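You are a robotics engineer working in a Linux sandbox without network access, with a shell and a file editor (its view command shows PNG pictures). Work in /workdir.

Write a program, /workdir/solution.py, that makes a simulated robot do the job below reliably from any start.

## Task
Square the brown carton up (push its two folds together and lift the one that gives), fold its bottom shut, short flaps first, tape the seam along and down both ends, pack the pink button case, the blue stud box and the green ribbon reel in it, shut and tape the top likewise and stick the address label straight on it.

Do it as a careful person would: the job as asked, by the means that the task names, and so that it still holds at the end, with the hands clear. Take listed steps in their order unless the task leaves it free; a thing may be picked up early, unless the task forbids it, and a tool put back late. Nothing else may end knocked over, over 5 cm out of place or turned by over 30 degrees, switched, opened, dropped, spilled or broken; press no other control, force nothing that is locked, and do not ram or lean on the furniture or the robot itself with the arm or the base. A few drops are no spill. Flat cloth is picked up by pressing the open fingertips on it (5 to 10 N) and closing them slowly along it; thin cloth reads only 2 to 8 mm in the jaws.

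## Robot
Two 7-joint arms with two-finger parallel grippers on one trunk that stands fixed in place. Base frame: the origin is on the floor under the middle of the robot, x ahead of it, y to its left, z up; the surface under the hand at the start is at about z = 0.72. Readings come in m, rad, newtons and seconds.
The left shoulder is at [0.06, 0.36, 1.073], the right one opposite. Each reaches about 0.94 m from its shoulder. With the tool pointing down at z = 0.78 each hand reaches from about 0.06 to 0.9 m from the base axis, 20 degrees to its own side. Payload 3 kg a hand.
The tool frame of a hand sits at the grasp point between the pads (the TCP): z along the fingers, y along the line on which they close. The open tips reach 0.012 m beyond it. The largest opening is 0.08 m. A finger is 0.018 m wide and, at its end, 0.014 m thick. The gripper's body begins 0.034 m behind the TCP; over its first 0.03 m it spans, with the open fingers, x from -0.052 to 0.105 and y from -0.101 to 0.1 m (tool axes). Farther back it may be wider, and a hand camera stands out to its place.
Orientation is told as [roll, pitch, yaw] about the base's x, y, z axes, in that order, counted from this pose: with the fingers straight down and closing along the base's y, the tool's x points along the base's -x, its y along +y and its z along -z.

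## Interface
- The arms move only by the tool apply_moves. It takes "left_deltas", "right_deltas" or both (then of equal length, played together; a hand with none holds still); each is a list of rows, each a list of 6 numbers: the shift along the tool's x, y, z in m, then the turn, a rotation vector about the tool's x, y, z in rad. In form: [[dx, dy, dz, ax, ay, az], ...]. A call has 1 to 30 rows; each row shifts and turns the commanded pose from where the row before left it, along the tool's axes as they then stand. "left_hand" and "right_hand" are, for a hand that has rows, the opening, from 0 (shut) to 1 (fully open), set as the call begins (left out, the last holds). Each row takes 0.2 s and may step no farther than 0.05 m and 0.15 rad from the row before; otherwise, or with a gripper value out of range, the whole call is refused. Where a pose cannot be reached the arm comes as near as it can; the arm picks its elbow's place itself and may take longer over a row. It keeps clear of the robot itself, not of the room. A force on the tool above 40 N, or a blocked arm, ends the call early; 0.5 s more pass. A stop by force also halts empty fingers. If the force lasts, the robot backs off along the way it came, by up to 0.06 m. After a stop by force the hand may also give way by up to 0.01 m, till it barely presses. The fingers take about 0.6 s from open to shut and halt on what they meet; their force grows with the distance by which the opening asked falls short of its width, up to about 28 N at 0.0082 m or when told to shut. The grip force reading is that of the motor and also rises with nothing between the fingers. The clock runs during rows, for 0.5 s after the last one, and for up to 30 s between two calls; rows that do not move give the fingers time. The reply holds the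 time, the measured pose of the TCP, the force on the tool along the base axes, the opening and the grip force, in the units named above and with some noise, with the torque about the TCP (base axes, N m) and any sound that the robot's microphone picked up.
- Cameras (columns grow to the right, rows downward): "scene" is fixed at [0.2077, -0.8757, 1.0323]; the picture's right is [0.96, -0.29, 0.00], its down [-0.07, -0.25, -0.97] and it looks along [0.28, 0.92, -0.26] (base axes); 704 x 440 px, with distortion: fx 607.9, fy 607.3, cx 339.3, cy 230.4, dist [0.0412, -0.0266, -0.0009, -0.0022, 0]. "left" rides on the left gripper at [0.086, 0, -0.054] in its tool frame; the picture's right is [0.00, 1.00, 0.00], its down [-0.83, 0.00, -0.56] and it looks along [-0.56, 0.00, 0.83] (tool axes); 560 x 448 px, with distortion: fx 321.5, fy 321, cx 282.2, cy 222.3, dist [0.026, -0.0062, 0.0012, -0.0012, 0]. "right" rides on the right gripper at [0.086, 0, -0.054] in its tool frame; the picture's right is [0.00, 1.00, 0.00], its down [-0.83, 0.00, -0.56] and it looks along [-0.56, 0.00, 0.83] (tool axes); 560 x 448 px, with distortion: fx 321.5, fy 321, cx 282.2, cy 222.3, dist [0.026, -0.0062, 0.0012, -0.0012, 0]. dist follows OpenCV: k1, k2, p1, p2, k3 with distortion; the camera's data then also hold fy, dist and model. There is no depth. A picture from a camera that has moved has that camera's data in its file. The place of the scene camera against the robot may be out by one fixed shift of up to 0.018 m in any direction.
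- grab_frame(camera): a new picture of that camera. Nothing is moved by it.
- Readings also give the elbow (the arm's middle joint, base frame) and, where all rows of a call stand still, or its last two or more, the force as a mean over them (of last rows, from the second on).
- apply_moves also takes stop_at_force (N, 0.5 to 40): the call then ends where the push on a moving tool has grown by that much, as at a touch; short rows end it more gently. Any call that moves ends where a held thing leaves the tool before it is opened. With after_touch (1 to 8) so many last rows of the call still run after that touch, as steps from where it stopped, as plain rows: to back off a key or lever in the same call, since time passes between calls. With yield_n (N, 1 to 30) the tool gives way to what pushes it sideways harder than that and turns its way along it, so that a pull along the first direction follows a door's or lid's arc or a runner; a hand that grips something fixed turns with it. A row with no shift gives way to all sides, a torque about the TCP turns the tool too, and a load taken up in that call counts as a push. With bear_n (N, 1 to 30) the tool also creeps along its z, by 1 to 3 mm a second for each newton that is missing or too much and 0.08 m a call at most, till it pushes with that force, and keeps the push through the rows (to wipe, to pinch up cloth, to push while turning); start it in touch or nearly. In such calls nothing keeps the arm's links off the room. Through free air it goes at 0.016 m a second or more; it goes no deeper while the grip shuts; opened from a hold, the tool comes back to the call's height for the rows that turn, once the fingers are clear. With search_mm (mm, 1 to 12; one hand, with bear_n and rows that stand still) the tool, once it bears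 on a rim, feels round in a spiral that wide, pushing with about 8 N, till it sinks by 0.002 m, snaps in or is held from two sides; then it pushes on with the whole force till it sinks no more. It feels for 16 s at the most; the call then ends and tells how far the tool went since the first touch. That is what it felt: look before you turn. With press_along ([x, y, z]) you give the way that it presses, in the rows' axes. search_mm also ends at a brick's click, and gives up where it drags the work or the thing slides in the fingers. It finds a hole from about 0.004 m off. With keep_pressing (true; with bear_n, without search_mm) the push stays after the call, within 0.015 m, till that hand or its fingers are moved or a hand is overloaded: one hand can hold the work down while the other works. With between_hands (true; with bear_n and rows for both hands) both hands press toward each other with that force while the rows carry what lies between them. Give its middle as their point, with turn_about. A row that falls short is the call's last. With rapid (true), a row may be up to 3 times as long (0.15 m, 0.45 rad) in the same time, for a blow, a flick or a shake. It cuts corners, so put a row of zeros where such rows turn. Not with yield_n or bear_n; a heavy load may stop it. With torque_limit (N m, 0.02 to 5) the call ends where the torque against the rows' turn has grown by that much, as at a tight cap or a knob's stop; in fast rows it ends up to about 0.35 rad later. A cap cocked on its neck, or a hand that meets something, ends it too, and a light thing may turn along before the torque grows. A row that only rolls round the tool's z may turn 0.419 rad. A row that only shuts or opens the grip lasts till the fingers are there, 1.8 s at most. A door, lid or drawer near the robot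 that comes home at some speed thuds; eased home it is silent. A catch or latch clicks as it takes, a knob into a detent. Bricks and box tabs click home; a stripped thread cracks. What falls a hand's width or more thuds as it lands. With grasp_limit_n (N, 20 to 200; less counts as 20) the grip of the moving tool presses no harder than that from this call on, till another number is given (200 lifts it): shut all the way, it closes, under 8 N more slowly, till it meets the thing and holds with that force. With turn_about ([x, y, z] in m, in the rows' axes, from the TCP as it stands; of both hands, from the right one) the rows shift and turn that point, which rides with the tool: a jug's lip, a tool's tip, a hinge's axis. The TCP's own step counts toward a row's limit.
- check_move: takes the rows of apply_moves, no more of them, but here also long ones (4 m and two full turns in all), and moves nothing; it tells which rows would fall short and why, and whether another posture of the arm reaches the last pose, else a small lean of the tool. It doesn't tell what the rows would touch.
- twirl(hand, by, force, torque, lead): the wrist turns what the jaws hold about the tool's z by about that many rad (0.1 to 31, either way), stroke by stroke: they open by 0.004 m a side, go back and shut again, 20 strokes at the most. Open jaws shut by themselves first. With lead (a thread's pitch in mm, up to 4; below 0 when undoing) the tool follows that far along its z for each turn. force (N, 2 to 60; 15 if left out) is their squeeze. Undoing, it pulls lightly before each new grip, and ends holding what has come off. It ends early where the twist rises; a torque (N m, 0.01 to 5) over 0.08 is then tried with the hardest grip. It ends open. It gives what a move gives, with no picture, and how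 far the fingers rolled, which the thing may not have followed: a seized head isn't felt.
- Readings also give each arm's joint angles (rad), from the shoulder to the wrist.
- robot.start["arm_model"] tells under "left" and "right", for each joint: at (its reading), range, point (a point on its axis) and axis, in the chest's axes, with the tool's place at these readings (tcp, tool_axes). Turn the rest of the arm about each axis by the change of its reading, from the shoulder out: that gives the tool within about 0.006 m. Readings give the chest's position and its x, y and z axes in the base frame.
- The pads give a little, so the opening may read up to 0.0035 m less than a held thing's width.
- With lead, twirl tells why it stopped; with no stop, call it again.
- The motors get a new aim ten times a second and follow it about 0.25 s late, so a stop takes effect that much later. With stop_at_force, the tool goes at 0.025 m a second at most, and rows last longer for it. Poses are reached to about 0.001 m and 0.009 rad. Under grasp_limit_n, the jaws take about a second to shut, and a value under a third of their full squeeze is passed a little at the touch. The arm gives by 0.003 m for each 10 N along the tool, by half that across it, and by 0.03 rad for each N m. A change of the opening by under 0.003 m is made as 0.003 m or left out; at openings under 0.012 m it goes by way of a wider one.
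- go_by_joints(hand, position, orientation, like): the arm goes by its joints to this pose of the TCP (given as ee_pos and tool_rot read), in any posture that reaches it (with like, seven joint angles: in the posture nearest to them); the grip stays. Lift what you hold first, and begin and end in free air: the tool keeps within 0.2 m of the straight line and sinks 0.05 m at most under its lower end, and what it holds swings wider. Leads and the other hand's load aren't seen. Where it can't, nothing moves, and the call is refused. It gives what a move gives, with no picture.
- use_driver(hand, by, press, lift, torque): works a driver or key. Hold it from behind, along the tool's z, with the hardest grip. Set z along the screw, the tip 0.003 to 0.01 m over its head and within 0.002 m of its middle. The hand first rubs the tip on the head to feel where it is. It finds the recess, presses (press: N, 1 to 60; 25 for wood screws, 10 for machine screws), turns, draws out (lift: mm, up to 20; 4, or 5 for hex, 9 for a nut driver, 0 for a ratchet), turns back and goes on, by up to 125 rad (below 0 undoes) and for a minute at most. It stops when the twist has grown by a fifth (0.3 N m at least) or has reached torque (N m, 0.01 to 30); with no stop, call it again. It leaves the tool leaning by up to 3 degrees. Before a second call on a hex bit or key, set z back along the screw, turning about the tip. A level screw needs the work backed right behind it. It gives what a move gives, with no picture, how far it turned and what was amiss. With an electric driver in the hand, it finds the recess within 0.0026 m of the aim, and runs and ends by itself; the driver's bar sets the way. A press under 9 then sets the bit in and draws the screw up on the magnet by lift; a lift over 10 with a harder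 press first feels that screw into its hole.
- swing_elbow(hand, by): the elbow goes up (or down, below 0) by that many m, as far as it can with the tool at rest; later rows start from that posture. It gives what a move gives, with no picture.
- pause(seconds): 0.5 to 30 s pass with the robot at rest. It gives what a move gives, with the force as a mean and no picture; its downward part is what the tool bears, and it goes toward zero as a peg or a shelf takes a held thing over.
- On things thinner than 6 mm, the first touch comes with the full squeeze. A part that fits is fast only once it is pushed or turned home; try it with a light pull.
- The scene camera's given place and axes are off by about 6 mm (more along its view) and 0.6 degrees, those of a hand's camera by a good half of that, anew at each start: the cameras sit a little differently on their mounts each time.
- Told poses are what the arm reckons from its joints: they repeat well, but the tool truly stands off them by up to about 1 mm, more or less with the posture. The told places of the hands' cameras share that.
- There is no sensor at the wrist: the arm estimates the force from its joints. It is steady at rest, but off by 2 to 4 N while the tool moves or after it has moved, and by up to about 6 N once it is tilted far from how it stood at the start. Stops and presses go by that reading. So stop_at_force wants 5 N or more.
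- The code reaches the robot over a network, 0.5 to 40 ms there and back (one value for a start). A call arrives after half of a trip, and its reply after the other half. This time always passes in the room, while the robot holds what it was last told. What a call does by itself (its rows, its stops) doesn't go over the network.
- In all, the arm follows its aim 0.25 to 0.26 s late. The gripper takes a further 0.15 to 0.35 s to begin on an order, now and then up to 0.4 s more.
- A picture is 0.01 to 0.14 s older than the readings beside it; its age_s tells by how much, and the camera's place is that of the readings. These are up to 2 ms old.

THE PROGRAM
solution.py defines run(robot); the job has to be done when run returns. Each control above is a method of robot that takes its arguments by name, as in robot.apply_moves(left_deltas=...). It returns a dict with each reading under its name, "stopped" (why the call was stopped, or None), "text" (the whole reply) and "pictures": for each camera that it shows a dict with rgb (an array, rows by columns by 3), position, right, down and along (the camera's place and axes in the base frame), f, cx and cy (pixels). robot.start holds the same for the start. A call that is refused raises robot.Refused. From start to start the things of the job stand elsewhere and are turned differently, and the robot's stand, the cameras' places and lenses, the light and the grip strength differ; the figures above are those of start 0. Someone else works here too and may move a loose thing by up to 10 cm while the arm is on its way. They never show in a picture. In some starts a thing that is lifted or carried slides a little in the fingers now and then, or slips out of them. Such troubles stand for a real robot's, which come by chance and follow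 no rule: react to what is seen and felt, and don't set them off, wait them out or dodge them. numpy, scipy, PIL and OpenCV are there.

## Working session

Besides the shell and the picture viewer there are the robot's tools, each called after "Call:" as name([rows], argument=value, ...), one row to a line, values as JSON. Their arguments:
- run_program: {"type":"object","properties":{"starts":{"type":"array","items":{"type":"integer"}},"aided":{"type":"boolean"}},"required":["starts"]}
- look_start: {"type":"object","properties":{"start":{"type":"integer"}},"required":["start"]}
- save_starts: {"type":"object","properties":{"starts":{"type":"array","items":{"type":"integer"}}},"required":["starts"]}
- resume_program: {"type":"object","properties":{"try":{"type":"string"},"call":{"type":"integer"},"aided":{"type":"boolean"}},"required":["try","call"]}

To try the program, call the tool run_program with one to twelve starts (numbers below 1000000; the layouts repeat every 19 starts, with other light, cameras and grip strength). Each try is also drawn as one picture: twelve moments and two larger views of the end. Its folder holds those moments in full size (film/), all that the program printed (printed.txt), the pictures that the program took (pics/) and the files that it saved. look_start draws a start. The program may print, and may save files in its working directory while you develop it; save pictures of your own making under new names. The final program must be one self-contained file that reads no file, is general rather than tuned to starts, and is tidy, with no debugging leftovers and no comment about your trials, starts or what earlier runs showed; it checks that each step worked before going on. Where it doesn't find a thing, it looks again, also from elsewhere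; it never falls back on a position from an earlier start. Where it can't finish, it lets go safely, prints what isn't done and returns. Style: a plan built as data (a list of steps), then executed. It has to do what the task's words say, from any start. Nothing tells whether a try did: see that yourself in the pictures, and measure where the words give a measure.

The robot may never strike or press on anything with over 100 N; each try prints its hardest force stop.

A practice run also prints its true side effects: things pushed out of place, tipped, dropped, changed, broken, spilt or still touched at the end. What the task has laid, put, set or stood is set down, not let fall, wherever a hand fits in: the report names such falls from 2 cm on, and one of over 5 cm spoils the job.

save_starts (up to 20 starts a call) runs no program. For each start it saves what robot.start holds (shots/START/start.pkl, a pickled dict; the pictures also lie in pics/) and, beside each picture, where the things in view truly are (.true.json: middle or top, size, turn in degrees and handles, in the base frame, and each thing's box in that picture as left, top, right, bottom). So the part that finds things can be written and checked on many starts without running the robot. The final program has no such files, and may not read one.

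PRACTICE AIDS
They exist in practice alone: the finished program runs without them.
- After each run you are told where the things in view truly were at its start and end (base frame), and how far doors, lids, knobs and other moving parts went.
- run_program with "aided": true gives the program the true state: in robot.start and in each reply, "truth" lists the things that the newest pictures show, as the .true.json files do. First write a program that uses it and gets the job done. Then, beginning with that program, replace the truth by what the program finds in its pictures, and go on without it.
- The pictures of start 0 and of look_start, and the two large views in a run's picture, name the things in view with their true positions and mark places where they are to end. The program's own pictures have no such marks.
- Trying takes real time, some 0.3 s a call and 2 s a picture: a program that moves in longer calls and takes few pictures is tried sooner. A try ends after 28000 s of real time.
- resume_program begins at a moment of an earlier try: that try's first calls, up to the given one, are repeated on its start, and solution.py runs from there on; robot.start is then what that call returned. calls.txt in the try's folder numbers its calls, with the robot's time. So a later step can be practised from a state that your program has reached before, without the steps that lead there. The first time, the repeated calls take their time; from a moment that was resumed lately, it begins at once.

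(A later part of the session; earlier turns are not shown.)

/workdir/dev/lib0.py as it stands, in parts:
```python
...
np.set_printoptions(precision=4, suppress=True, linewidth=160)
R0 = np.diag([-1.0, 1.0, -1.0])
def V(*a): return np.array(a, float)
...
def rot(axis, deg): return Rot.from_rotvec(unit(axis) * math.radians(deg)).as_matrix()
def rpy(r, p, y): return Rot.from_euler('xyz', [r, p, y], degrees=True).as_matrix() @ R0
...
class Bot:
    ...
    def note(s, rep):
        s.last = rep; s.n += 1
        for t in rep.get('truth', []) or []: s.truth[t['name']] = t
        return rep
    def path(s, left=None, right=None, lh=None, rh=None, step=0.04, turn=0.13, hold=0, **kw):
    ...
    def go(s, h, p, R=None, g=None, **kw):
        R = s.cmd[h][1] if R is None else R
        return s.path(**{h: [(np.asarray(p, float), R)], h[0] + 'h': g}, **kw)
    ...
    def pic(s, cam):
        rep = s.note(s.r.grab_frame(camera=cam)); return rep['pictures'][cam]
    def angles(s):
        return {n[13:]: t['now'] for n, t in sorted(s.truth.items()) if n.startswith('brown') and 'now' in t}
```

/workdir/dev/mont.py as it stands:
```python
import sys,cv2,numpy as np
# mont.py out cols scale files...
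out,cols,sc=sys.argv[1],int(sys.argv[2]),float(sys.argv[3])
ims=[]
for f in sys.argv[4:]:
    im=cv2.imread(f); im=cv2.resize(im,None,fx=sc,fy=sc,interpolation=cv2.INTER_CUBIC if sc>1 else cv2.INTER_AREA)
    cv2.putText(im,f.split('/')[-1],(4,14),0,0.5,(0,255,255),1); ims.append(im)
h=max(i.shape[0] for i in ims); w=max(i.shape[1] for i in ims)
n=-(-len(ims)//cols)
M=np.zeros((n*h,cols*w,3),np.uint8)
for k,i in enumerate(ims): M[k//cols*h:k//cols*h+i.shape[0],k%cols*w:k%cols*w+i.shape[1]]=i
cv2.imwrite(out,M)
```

View /tmp/a.png

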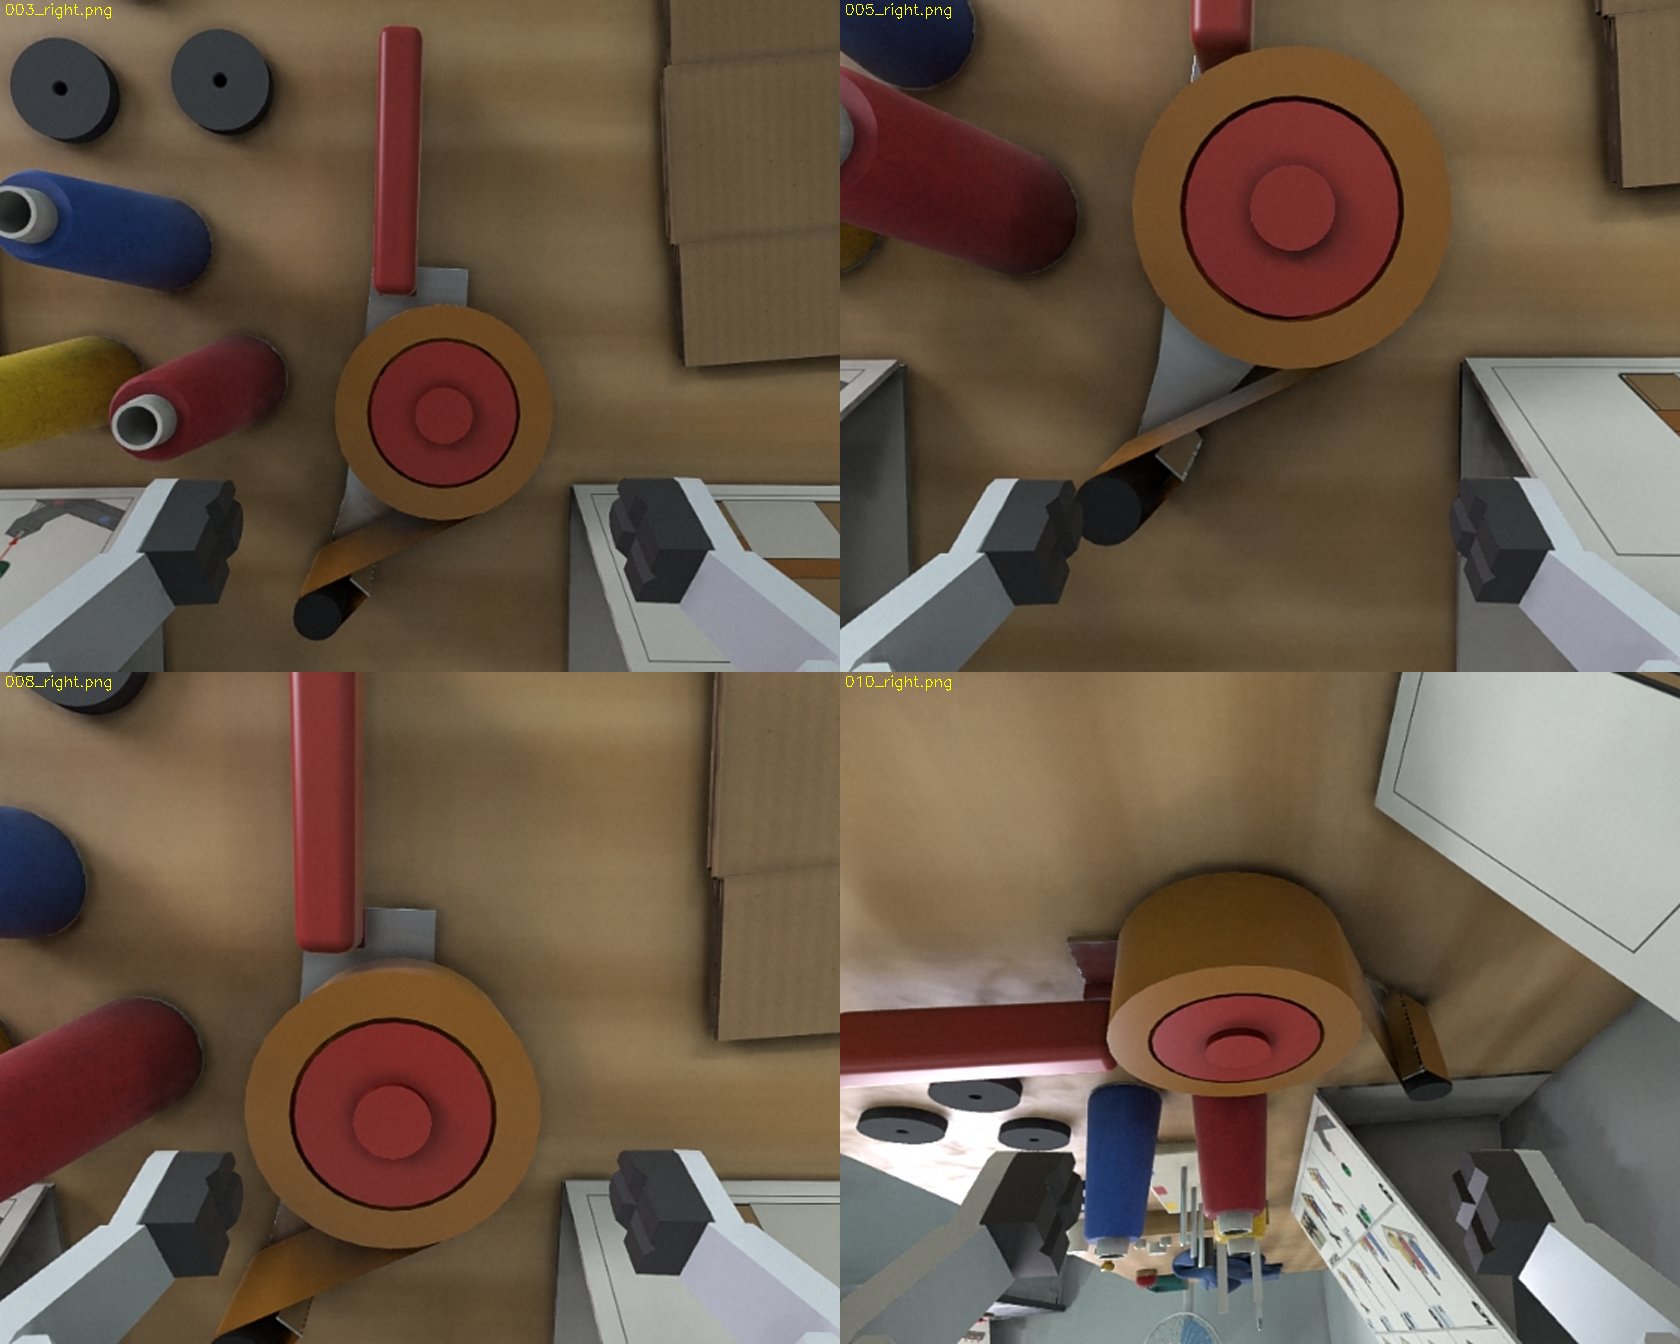

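View /tmp/b.png

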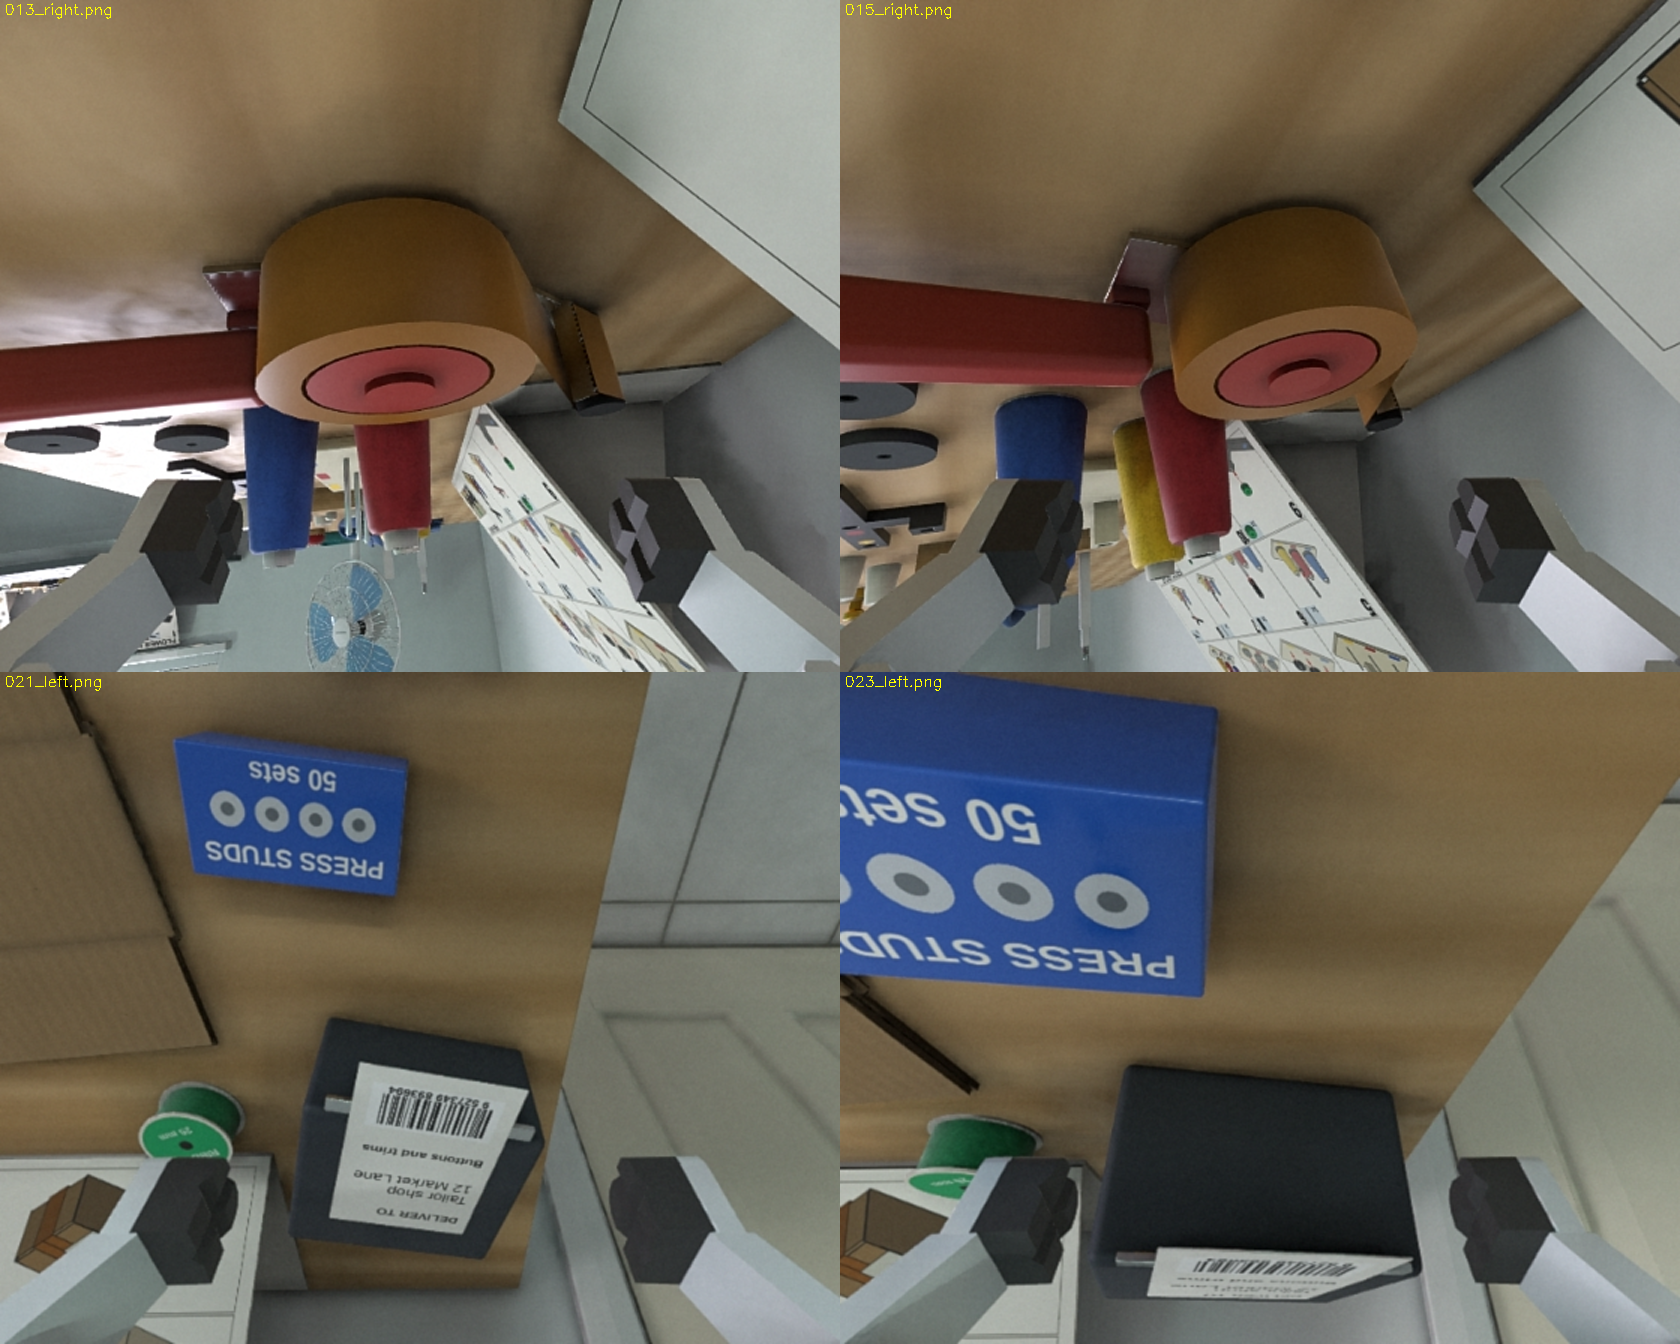

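```bash
cd /workdir/dev; cat > cam.py <<'E'
import json, cv2, numpy as np
def load(f):
    c=json.load(open(f.replace('.png','.json'))); c['rgb']=cv2.imread(f)[...,::-1].copy()
    for k in ('position','right','down','along','dist'): c[k]=np.array(c[k],float)
    return c
def project(c,P):
    d=np.asarray(P,float)-c['position']
    z=d@c['along']; x=d@c['right']/z; y=d@c['down']/z
    k1,k2,p1,p2,k3=c['dist']; r2=x*x+y*y; s=1+r2*(k1+r2*(k2+r2*k3))
    return np.stack([c['f']*(x*s+2*p1*x*y+p2*(r2+2*x*x))+c['cx'],c['fy']*(y*s+p1*(r2+2*y*y)+2*p2*x*y)+c['cy']],-1)
def ray(c,uv):
    K=np.array([[c['f'],0,c['cx']],[0,c['fy'],c['cy']],[0,0,1]])
    q=cv2.undistortPoints(np.asarray(uv,float).reshape(-1,1,2),K,c['dist']).reshape(-1,2)
    return q[:,:1]*c['right']+q[:,1:]*c['down']+c['along']
def onz(c,uv,z):
    r=ray(c,uv); return c['position']+r*((z-c['position'][2])/r[:,2:])
def tri(cs,uvs):
    A=np.zeros((3,3));b=np.zeros(3)
    for c,uv in zip(cs,uvs):
        r=ray(c,uv)[0]; r/=np.linalg.norm(r); M=np.eye(3)-np.outer(r,r); A+=M; b+=M@c['position']
    return np.linalg.solve(A,b)
def rect(c,o,u,v,w,h,res,grid=0.01):
    U,W=np.meshgrid(np.arange(int(w/res))*res,np.arange(int(h/res))*res)
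    P=np.array(o)+U[...,None]*np.array(u)+W[...,None]*np.array(v)
    m=project(c,P).astype(np.float32)
    im=cv2.remap(c['rgb'][...,::-1].copy(),m[...,0],m[...,1],cv2.INTER_CUBIC)
    if grid:
        g=int(round(grid/res)); im[::g,::3]=(0,255,255); im[::3,::g]=(0,255,255)
    return im
E
python3 -c "
from cam import *
d='../runs/003_start6/pics/'
c=load(d+'005_right.png')
a=c['rgb'][240:380,140:280,::-1]; a=cv2.resize(a,None,fx=6,fy=6,interpolation=cv2.INTER_CUBIC)
c=load(d+'010_right.png')
b=c['rgb'][170:310,310:450,::-1]; b=cv2.resize(b,None,fx=6,fy=6,interpolation=cv2.INTER_CUBIC)
m=np.hstack([a,b]); m=(255*(m/255.)**0.6).astype(np.uint8)
cv2.imwrite('/tmp/a.png',m)
c=load(d+'003_right.png')
ims=[rect(c,[0.38,-0.36,z],[1,0,0],[0,-1,0],0.35,0.17,0.00025) for z in (0.775,0.722)]
cv2.imwrite('/tmp/b.png',np.vstack(ims))
"
```

```text
(no output)
```

View /tmp/a.png

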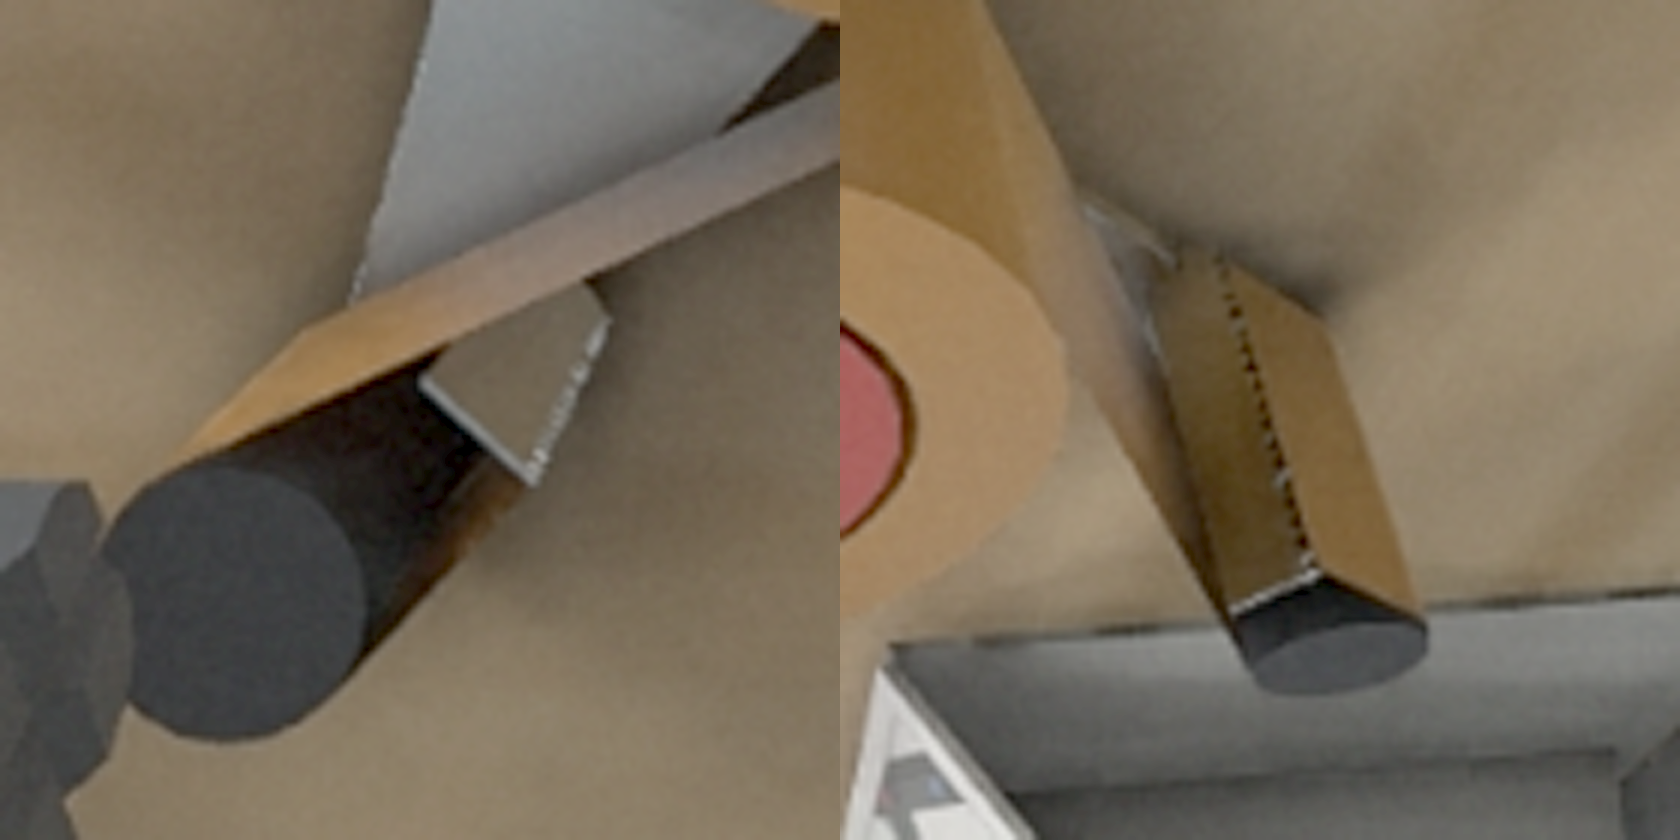

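View /tmp/b.png

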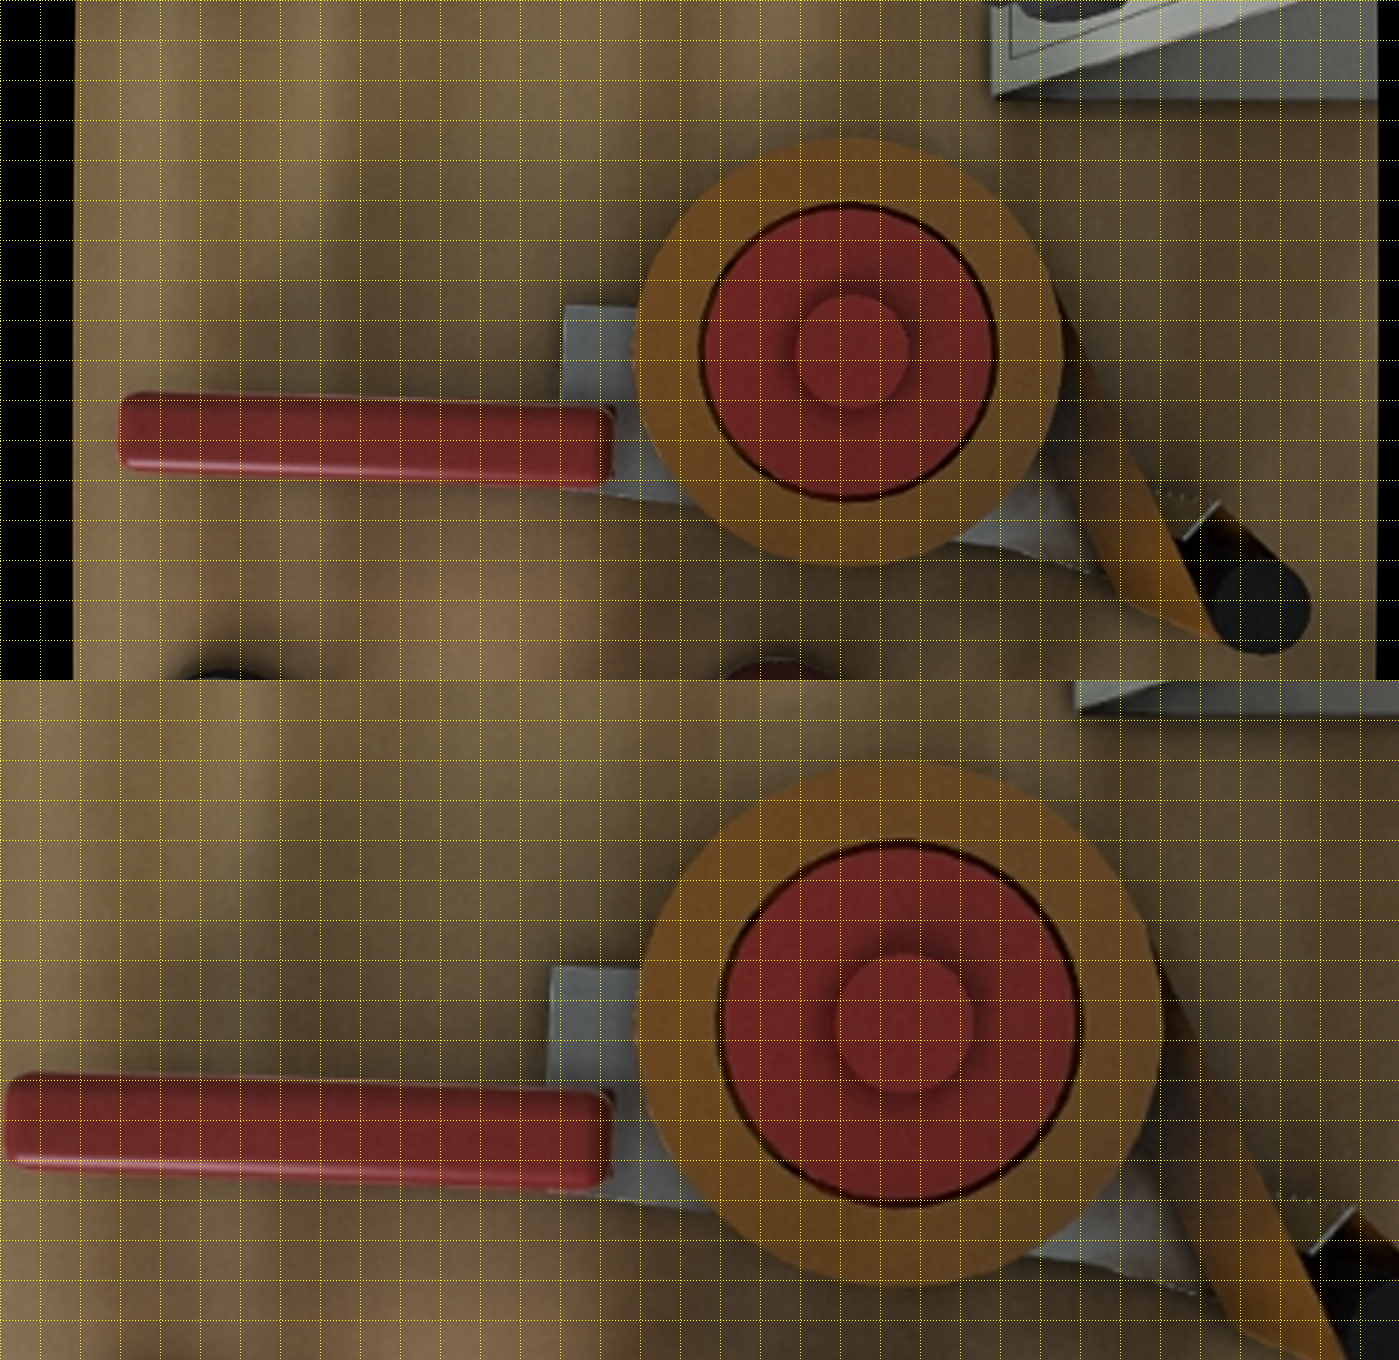

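```bash
cd /workdir/dev; cat > e2.py <<'E'
def run(robot):
    b = Bot(robot)
    c = V(0.363, -0.041, 0.72); Rc = rot([0, 0, 1], 2.2)
    W = lambda a, u, z: c + Rc @ V(a, u, z)
    RL = Rc @ rpy(0, 0, -90); RR = Rc @ rpy(0, 0, -90)
    def show(tag):
        b.pic('scene'); print(tag, b.angles(), b.truth.get('brown carton'))
    b.path(left=[(W(0, 0.122, 0.12), RL)], right=[(W(0, -0.263, 0.12), RR)], lh=0.6, rh=0.6)
    b.pic('left'); b.pic('right')
    b.path(left=[(W(0, 0.122, 0.014), RL)], right=[(W(0, -0.263, 0.014), RR)], step=0.02, hold=2)
    show('down'); b.pic('left'); b.pic('right')
    for k in range(6):
        b.path(left=[(W(0, 0.122 - 0.0015 * (k + 1), 0.014), RL)], right=[(W(0, -0.263 + 0.0015 * (k + 1), 0.014), RR)], hold=2)
        show('push')
    for ang in (8, 15, 25, 35, 45):
        t = math.radians(ang)
        b.path(left=[b.cmd['left']], right=[(W(0, -0.105 - 0.14 * math.cos(t) - 0.009, 0.009 + 0.14 * math.sin(t)), RR)], step=0.005, hold=2)
        show(ang)
    b.pic('left'); b.pic('right')
    b.go('right', b.cmd['right'][0] + V(0, -0.07, 0.0), step=0.005); show('released')
    b.note(robot.pause(seconds=5)); show('later')
E
cat lib0.py e2.py > ../solution.py
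```

```text
(no output)
```

Call:
run_program(starts=[8], aided=true)

```text
start 8: the program ran to its end; ended at 30 s after 35 calls; force stops 0; side effects: none; picture: runs/004_start8/film.png
truly, at the start (base frame, m): brown carton middle [0.363, -0.041, 0.722], turned -88.0 degrees; pink button case middle [0.306, 0.15, 0.735], turned 86.0 degrees; brown carton inside top [0.321, -0.042, 0.793], turned -88.0 degrees; blue stud box middle [0.434, 0.137, 0.736], turned -11.0 degrees; green ribbon reel middle [0.577, -0.101, 0.734], turned -7.0 degrees; address label middle [0.553, 0.198, 0.795], turned -106.0 degrees; label feeder middle [0.578, 0.191, 0.757], turned -106.0 degrees; brown carton back top flap middle [0.452, -0.177, 0.731], turned to 0.0 degrees (shut 90.0, open 0.0); leaflet middle [0.743, -0.11, 0.853], turned -90.0 degrees; brown carton back wall middle [0.368, -0.181, 0.731], turned to 178.0 degrees (shut 90.0, open 0.0); brown carton front top flap middle [0.447, -0.038, 0.722], turned to 0.0 degrees (shut 90.0, open 0.0); brown carton left top flap middle [0.441, -0.003, 0.728], turned to 0.0 degrees (shut 90.0, open 0.0); red tape gun middle [0.467, -0.401, 0.749], turned 3.0 degrees; brown carton left wall middle [0.362, -0.006, 0.728], turned to 2.0 degrees (shut 90.0, open 0.0); brown carton back bottom flap middle [0.285, -0.184, 0.731], turned to 0.0 degrees (shut 90.0, open 0.0); brown carton front bottom flap middle [0.279, -0.044, 0.722], turned to 0.0 degrees (shut 90.0, open 0.0)
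truly, at the end (base frame, m): brown carton middle [0.363, -0.041, 0.722], turned -88.0 degrees; pink button case middle [0.306, 0.15, 0.735], turned 86.0 degrees; blue stud box middle [0.434, 0.137, 0.736], turned -11.0 degrees; green ribbon reel middle [0.577, -0.101, 0.734], turned -7.0 degrees; address label middle [0.553, 0.198, 0.795], turned -106.0 degrees; brown carton left wall middle [0.362, -0.006, 0.728], turned to 2.0 degrees (shut 90.0, open 0.0); brown carton left bottom flap middle [0.282, -0.009, 0.728], turned to 0.0 degrees (shut 90.0, open 0.0); brown carton left top flap middle [0.442, -0.003, 0.728], turned to 0.0 degrees (shut 90.0, open 0.0); brown carton front bottom flap middle [0.279, -0.044, 0.722], turned to 0.0 degrees (shut 90.0, open 0.0); brown carton front top flap middle [0.447, -0.038, 0.722], turned to 0.0 degrees (shut 90.0, open 0.0); red tape gun middle [0.467, -0.401, 0.749], turned 3.0 degrees; brown carton back wall middle [0.368, -0.181, 0.731], turned to 178.0 degrees (shut 90.0, open 0.0); brown carton back bottom flap middle [0.284, -0.184, 0.731], turned to 0.0 degrees (shut 90.0, open 0.0); brown carton back top flap middle [0.452, -0.178, 0.731], turned to 0.0 degrees (shut 90.0, open 0.0); rubber pad middle [0.412, -0.522, 0.724], turned -90.0 degrees; label feeder middle [0.578, 0.191, 0.757], turned -106.0 degrees
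truly, parts that move: brown carton back top flap turns from 90 (shut) to 0 (open) degrees: 0 at the start, 0 to 0 on the way, 0 at the end; brown carton back wall turns from 90 (shut) to 0 (open) degrees: 178 at the start, 178 to 178 on the way, 178 at the end; brown carton front top flap turns from 90 (shut) to 0 (open) degrees: 0 at the start, 0 to 0 on the way, 0 at the end; brown carton left top flap turns from 90 (shut) to 0 (open) degrees: 0 at the start, 0 to 0 on the way, 0 at the end; brown carton left wall turns from 90 (shut) to 0 (open) degrees: 2 at the start, 2 to 2 on the way, 2 at the end; brown carton back bottom flap turns from 90 (shut) to 0 (open) degrees: 0 at the start, 0 to 0 on the way, 0 at the end; brown carton front bottom flap turns from 90 (shut) to 0 (open) degrees: 0 at the start, 0 to 0 on the way, 0 at the end; brown carton left bottom flap turns from 90 (shut) to 0 (open) degrees: 0 at the start, 0 to 0 on the way, 0 at the end
 gap=0.048 q=[0.274, 0.148, -0.012, 2.934, 0.051, 0.061, 1.747]
25 {'back bottom flap': 0.0, 'back top flap': 0.0, 'back wall': 178.0, 'front bottom flap': 0.0, 'front top flap': 0.0, 'left bottom flap': 0.0, 'left top flap': 0.0, 'left wall': 2.0} {'name': 'brown carton', 'centre': [0.363, -0.041, 0.722], 'size': [0.21, 0.096, 0.004], 'yaw': -88.0, 'tilt': 0, 'foot_top_z': [0.72, 0.723]}
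  [26] t=19.0 left p=[0.3593 0.0724 0.7335] err=[ 0.6  0.5 -0.5] 0.2deg F=[ 0.8 -3.3 -0.1] gap=0.048 q=[0.611, 0.476, 0.072, 2.585, -0.391, 0.089, -0.471]
  [26] t=19.0 right p=[ 0.3715 -0.2692  0.8093] err=[-0.3  0.3 -0. ] 0.3deg F=[ 0.4  0.5 -0.3] gap=0.048 q=[0.319, 0.052, -0.031, 2.943, 0.021, 0.147, 1.803]
35 {'back bottom flap': 0.0, 'back top flap': 0.0, 'back wall': 178.0, 'front bottom flap': 0.0, 'front top flap': 0.0, 'left bottom flap': 0.0, 'left top flap': 0.0, 'left wall': 2.0} {'name': 'brown carton', 'centre': [0.363, -0.041, 0.722], 'size': [0.21, 0.096, 0.004], 'yaw': -88.0, 'tilt': 0, 'foot_top_z': [0.72, 0.723]}
  [28] t=20.9 left p=[0.3593 0.0724 0.7336] err=[ 0.6  0.5 -0.4] 0.2deg F=[ 0.8 -4.1  0.1] gap=0.048 q=[0.611, 0.476, 0.072, 2.585, -0.391, 0.089, -0.471]
  [28] t=20.9 right p=[ 0.3707 -0.2533  0.8279] err=[-0.5  0.5 -0.1] 0.3deg F=[ 1.2 -1.  -1.2] gap=0.048 q=[0.344, -0.024, -0.012, 2.943, 0.005, 0.225, 1.861]
45 {'back bottom flap': 0.0, 'back top flap': 0.0, 'back wall': 178.0, 'front bottom flap': 0.0, 'front top flap': 0.0, 'left bottom flap': 0.0, 'left top flap': 0.0, 'left wall': 2.0} {'name': 'brown carton', 'centre': [0.363, -0.041, 0.722], 'size': [0.21, 0.096, 0.004], 'yaw': -88.0, 'tilt': 0, 'foot_top_z': [0.72, 0.723]}
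  [32] t=24.3 right p=[ 0.3708 -0.3236  0.8278] err=[-0.4  0.2 -0.2] 0.3deg F=[-0.3  0.9  1.4] gap=0.048 q=[0.232, -0.058, -0.126, 2.988, -0.026, 0.211, 1.669]
released {'back bottom flap': 0.0, 'back top flap': 0.0, 'back wall': 178.0, 'front bottom flap': 0.0, 'front top flap': 0.0, 'left bottom flap': 0.0, 'left top flap': 0.0, 'left wall': 2.0} {'name': 'brown carton', 'centre': [0.363, -0.041, 0.722], 'size': [0.21, 0.096, 0.004], 'yaw': -88.0, 'tilt': 0, 'foot_top_z': [0.72, 0.723]}
later {'back bottom flap': 0.0, 'back top flap': 0.0, 'back wall': 178.0, 'front bottom flap': 0.0, 'front top flap': 0.0, 'left bottom flap': 0.0, 'left top flap': 0.0, 'left wall': 2.0} {'name': 'brown carton', 'centre': [0.363, -0.041, 0.722], 'size': [0.21, 0.096, 0.004], 'yaw': -88.0, 'tilt': 0, 'foot_top_z': [0.72, 0.723]}
```

```bash
cd /workdir/runs/004_start8; grep '^  ' printed.txt | cut -c1-150; ls pics | grep png | tr '\n' ' '; python3 /workdir/dev/mont.py /tmp/a.png 2 1.2 $(ls pics/*_left.png pics/*_right.png | sort | sed -n 3,6p) $(ls pics/*scene.png | sed -n '2p;9p')
```

```text
  [1] t=2.9 left p=[0.3575 0.0808 0.8402] err=[-0.8 -0.1  0.2] 0.4deg F=[ 2.4 -2.5  0.4] gap=0.048 q=[0.405, 0.099, 0.328, 2.7, -0.103, 0.349, -0.71]
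  [1] t=2.9 right p=[ 0.3723 -0.3033  0.8407] err=[-0.8  0.5  0.7] 0.4deg F=[-0.5 -0.5  0.8] gap=0.048 q=[0.077, -0.108, 0.117, 2.981, 0.056, 0.267, 1
  [4] t=5.1 left p=[0.3579 0.0813 0.7335] err=[-0.4  0.4 -0.5] 0.2deg F=[ 1.1 -1.  -0.6] gap=0.048 q=[0.606, 0.469, 0.061, 2.604, -0.398, 0.073, -0.47
  [4] t=5.1 right p=[ 0.3723 -0.3039  0.7346] err=[-0.8 -0.1  0.6] 0.2deg F=[-0.7  0.4  1. ] gap=0.048 q=[0.173, 0.394, 0.007, 2.878, 0.014, -0.129, 1
  [8] t=6.2 left p=[0.3588 0.0797 0.7336] err=[ 0.4  0.3 -0.4] 0.2deg F=[ 1.5 -0.6  0.2] gap=0.048 q=[0.604, 0.469, 0.065, 2.601, -0.396, 0.079, -0.48
  [8] t=6.2 right p=[ 0.3726 -0.3026  0.7345] err=[-0.4 -0.3  0.5] 0.3deg F=[ 1.7 -1.2  0.7] gap=0.048 q=[0.176, 0.394, 0.009, 2.876, 0.016, -0.129, 1
  [10] t=7.4 left p=[0.3585 0.0783 0.7335] err=[ 0.1  0.4 -0.5] 0.2deg F=[ 2.1 -1.9  0.1] gap=0.048 q=[0.606, 0.471, 0.065, 2.597, -0.394, 0.079, -0.4
  [10] t=7.4 right p=[ 0.372  -0.301   0.7343] err=[-1.  -0.2  0.3] 0.3deg F=[ 1.5 -0.6 -0.3] gap=0.048 q=[0.182, 0.394, 0.009, 2.876, 0.019, -0.129, 
  [12] t=8.5 left p=[0.3583 0.077  0.7335] err=[-0.2  0.6 -0.5] 0.2deg F=[ 1.7 -0.9 -1.4] gap=0.048 q=[0.609, 0.471, 0.066, 2.595, -0.393, 0.082, -0.4
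  [12] t=8.5 right p=[ 0.3723 -0.2997  0.7344] err=[-0.6 -0.4  0.4] 0.3deg F=[-0.3 -0.5  0.1] gap=0.048 q=[0.185, 0.394, 0.01, 2.875, 0.021, -0.127, 1
  [14] t=9.6 left p=[0.3582 0.0754 0.7336] err=[-0.3  0.5 -0.4] 0.2deg F=[ 2.1 -2.  -1.1] gap=0.048 q=[0.611, 0.473, 0.068, 2.592, -0.393, 0.082, -0.4
  [14] t=9.6 right p=[ 0.3723 -0.2979  0.7344] err=[-0.6 -0.1  0.4] 0.2deg F=[1.4 0.3 1.6] gap=0.048 q=[0.192, 0.394, 0.01, 2.875, 0.024, -0.127, 1.71
  [16] t=10.8 left p=[0.3585 0.0732 0.7334] err=[-0.1 -0.2 -0.6] 0.2deg F=[ 1.8 -3.2 -0.1] gap=0.048 q=[0.613, 0.475, 0.07, 2.587, -0.391, 0.087, -0.4
  [16] t=10.8 right p=[ 0.3723 -0.2964  0.7345] err=[-0.5 -0.1  0.5] 0.3deg F=[-0.2  0.2  0.3] gap=0.048 q=[0.195, 0.396, 0.012, 2.873, 0.028, -0.126,
  [18] t=11.9 left p=[0.3594 0.0725 0.7336] err=[ 0.7  0.6 -0.4] 0.2deg F=[ 1.4 -3.1 -0.2] gap=0.048 q=[0.611, 0.476, 0.072, 2.585, -0.389, 0.089, -0.
  [18] t=11.9 right p=[ 0.3722 -0.2947  0.7344] err=[-0.6  0.1  0.4] 0.2deg F=[ 1.  -1.3 -0.2] gap=0.048 q=[0.201, 0.396, 0.012, 2.873, 0.031, -0.126,
  [20] t=13.4 left p=[0.3593 0.0724 0.7336] err=[ 0.6  0.5 -0.4] 0.2deg F=[ 1.3 -3.6  0. ] gap=0.048 q=[0.613, 0.476, 0.072, 2.585, -0.389, 0.089, -0.
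  [20] t=13.4 right p=[ 0.3725 -0.293   0.7485] err=[-0.2  0.5  0. ] 0.3deg F=[-0.2 -0.4 -0.1] gap=0.048 q=[0.208, 0.332, 0.012, 2.892, 0.037, -0.08, 
  [22] t=15.2 left p=[0.3593 0.0724 0.7335] err=[ 0.6  0.5 -0.5] 0.2deg F=[ 1.3 -3.6 -0.2] gap=0.048 q=[0.611, 0.476, 0.072, 2.585, -0.389, 0.089, -0.
  [22] t=15.2 right p=[ 0.3723 -0.2894  0.7656] err=[-0.3  0.6  0.4] 0.3deg F=[ 1.3 -1.6  0.3] gap=0.048 q=[0.225, 0.253, 0.009, 2.913, 0.045, -0.023,
  [24] t=17.1 left p=[0.3593 0.0724 0.7335] err=[ 0.6  0.5 -0.5] 0.2deg F=[ 1.3 -3.5 -0.1] gap=0.048 q=[0.611, 0.476, 0.072, 2.585, -0.389, 0.089, -0.
  [24] t=17.1 right p=[ 0.3714 -0.2808  0.7878] err=[-0.8  0.9 -0.4] 0.3deg F=[ 1.   0.  -0.9] gap=0.048 q=[0.274, 0.148, -0.012, 2.934, 0.051, 0.061,
  [26] t=19.0 left p=[0.3593 0.0724 0.7335] err=[ 0.6  0.5 -0.5] 0.2deg F=[ 0.8 -3.3 -0.1] gap=0.048 q=[0.611, 0.476, 0.072, 2.585, -0.391, 0.089, -0.
  [26] t=19.0 right p=[ 0.3715 -0.2692  0.8093] err=[-0.3  0.3 -0. ] 0.3deg F=[ 0.4  0.5 -0.3] gap=0.048 q=[0.319, 0.052, -0.031, 2.943, 0.021, 0.147,
  [28] t=20.9 left p=[0.3593 0.0724 0.7336] err=[ 0.6  0.5 -0.4] 0.2deg F=[ 0.8 -4.1  0.1] gap=0.048 q=[0.611, 0.476, 0.072, 2.585, -0.391, 0.089, -0.
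  [28] t=20.9 right p=[ 0.3707 -0.2533  0.8279] err=[-0.5  0.5 -0.1] 0.3deg F=[ 1.2 -1.  -1.2] gap=0.048 q=[0.344, -0.024, -0.012, 2.943, 0.005, 0.225
  [32] t=24.3 right p=[ 0.3708 -0.3236  0.8278] err=[-0.4  0.2 -0.2] 0.3deg F=[-0.3  0.9  1.4] gap=0.048 q=[0.232, -0.058, -0.126, 2.988, -0.026, 0.21
000_left.png 000_right.png 000_scene.png 002_left.png 003_right.png 006_scene.png 007_left.png 008_right.png 010_scene.png 012_scene.png 014_scene.png 016_scene.png 018_scene.png 020_scene.png 022_scene.png 024_scene.png 026_scene.png 028_scene.png 030_scene.png 031_left.png 032_right.png 034_scene.png 037_scene.png 
```

View /tmp/a.png

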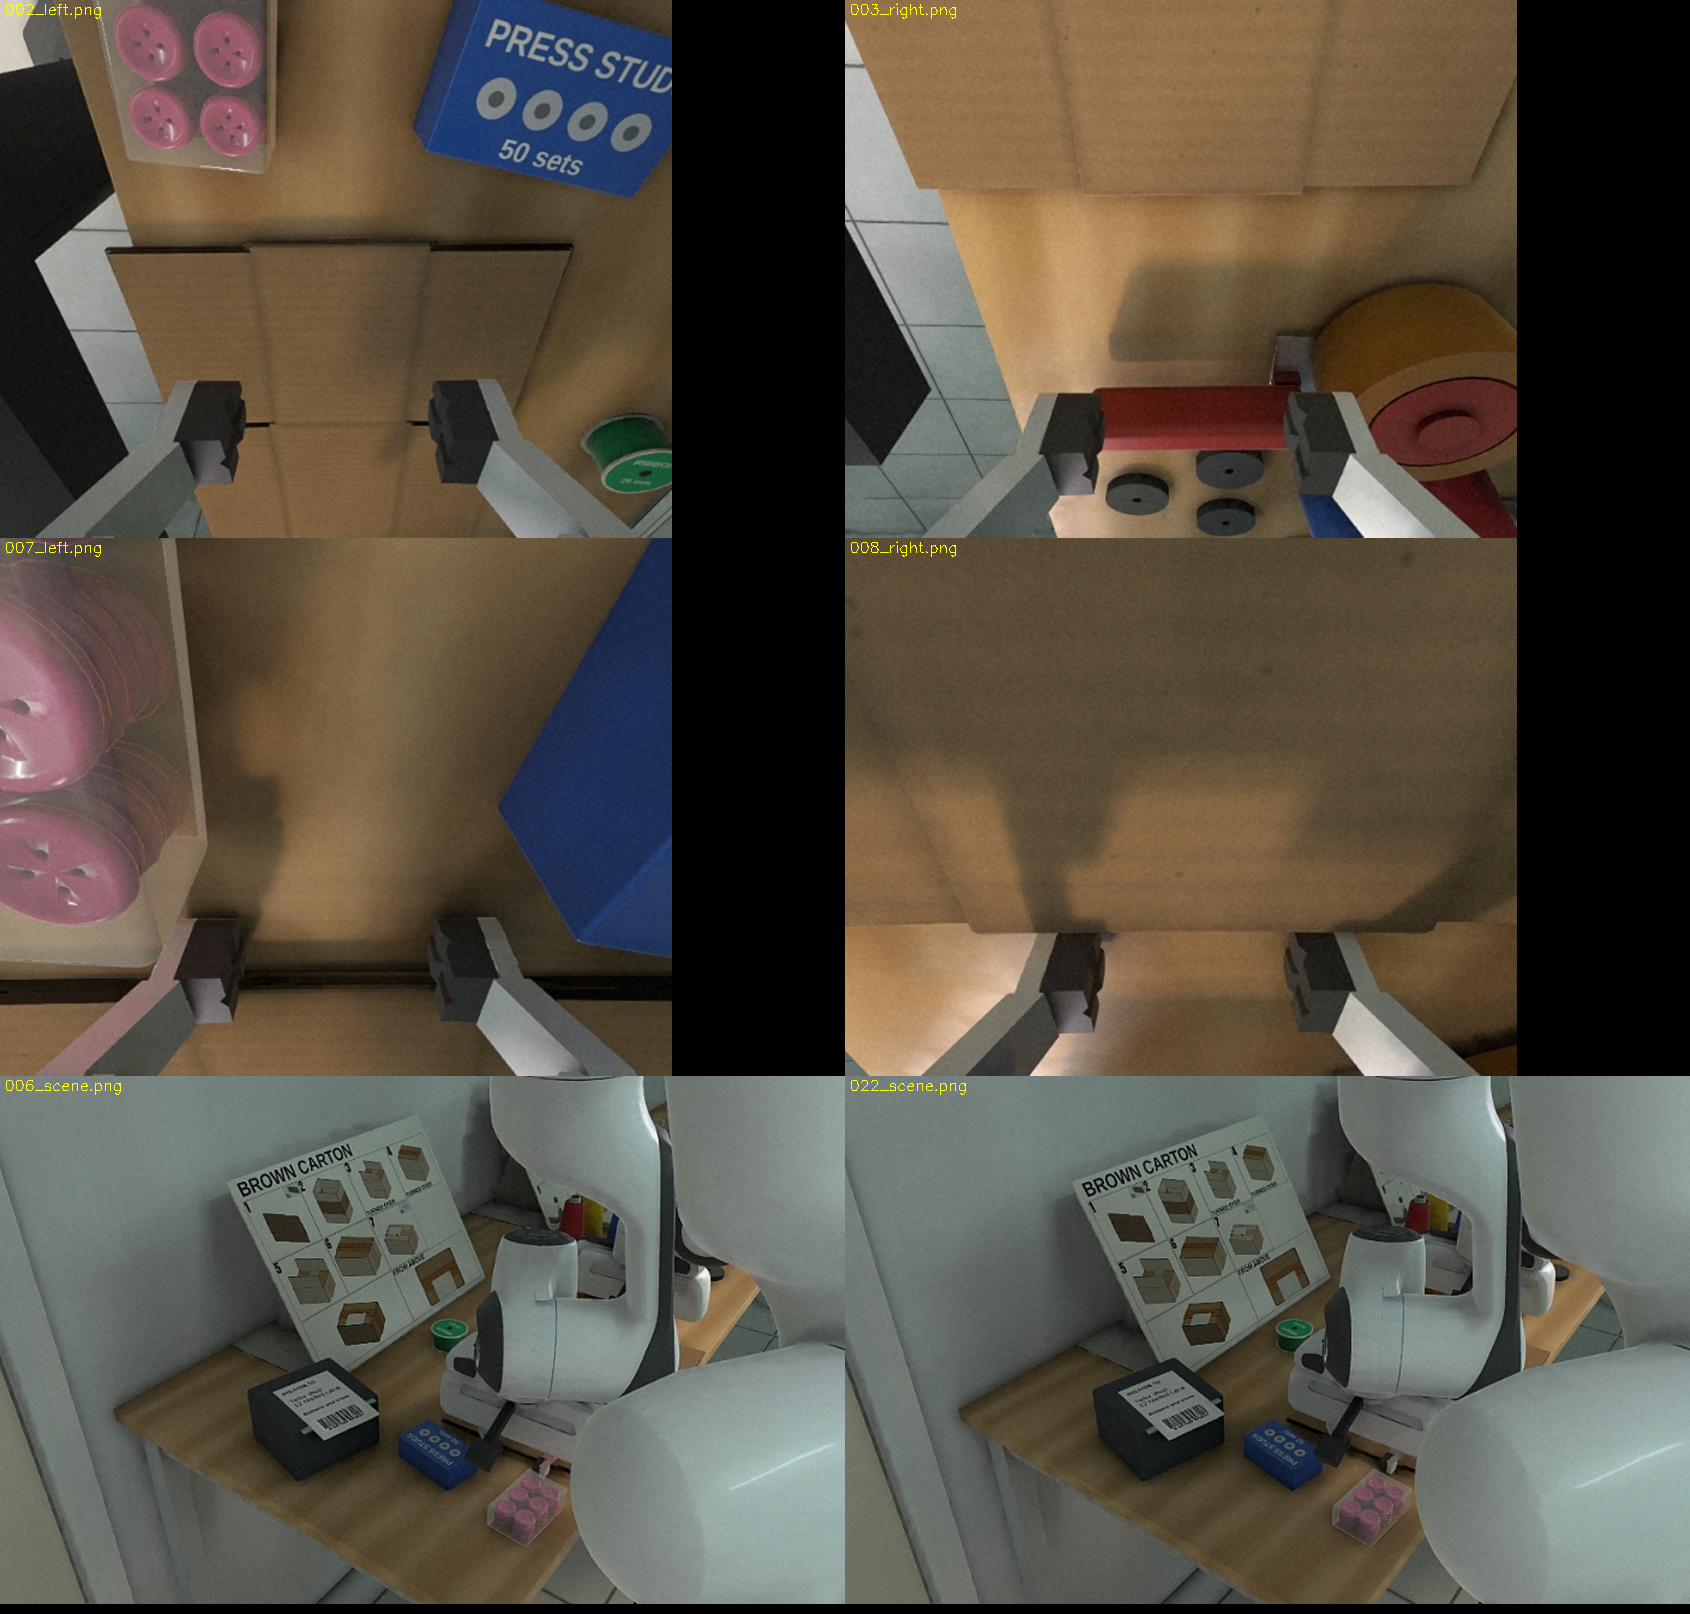

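```bash
cd /workdir/dev; sed -i 's/^R0 = np.diag/LOG = open("log.txt", "w")\ndef print(*a):\n    LOG.write(" ".join(str(x) for x in a) + "\\n"); LOG.flush()\nR0 = np.diag/' lib0.py
cat >> lib0.py <<'E'
    def show(s, tag, cam='scene'):
        s.truth = {}; s.pic(cam); t = s.truth.get('brown carton', {})
        print('*', s.n, tag, {k.replace(' flap','').replace('bottom','b').replace('top','t'): v for k, v in s.angles().items()}, t.get('centre'), t.get('yaw'), t.get('tilt'))
E
cat > e2.py <<'E'
def run(robot):
    b = Bot(robot)
    c = V(0.363, -0.041, 0.72); Rc = rot([0, 0, 1], 2.2)
    W = lambda a, u, z: c + Rc @ V(a, u, z)
    RL = Rc @ rpy(0, 0, -90); RR = Rc @ rpy(0, 0, -90)
    for k in range(6):
        b.path(left=[(W(0, 0.113, 0.014), RL)], right=[(W(0, -0.254 + 0.0015 * (k + 1), 0.014), RR)], hold=2)
        b.show('push', 'right')
    for ang in (8, 15, 25, 35, 45):
        t = math.radians(ang)
        b.path(left=[b.cmd['left']], right=[(W(0, -0.105 - 0.14 * math.cos(t) - 0.002, 0.009 + 0.14 * math.sin(t)), RR)], step=0.005, hold=2)
        b.show(ang, 'right')
    b.pic('left'); b.pic('scene')
    b.go('right', b.cmd['right'][0] + V(0, -0.07, 0.0), step=0.005); b.show('released', 'right')
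    b.note(robot.pause(seconds=5)); b.show('later', 'right')
E
cat lib0.py e2.py > ../solution.py
```

```text
(no output)
```

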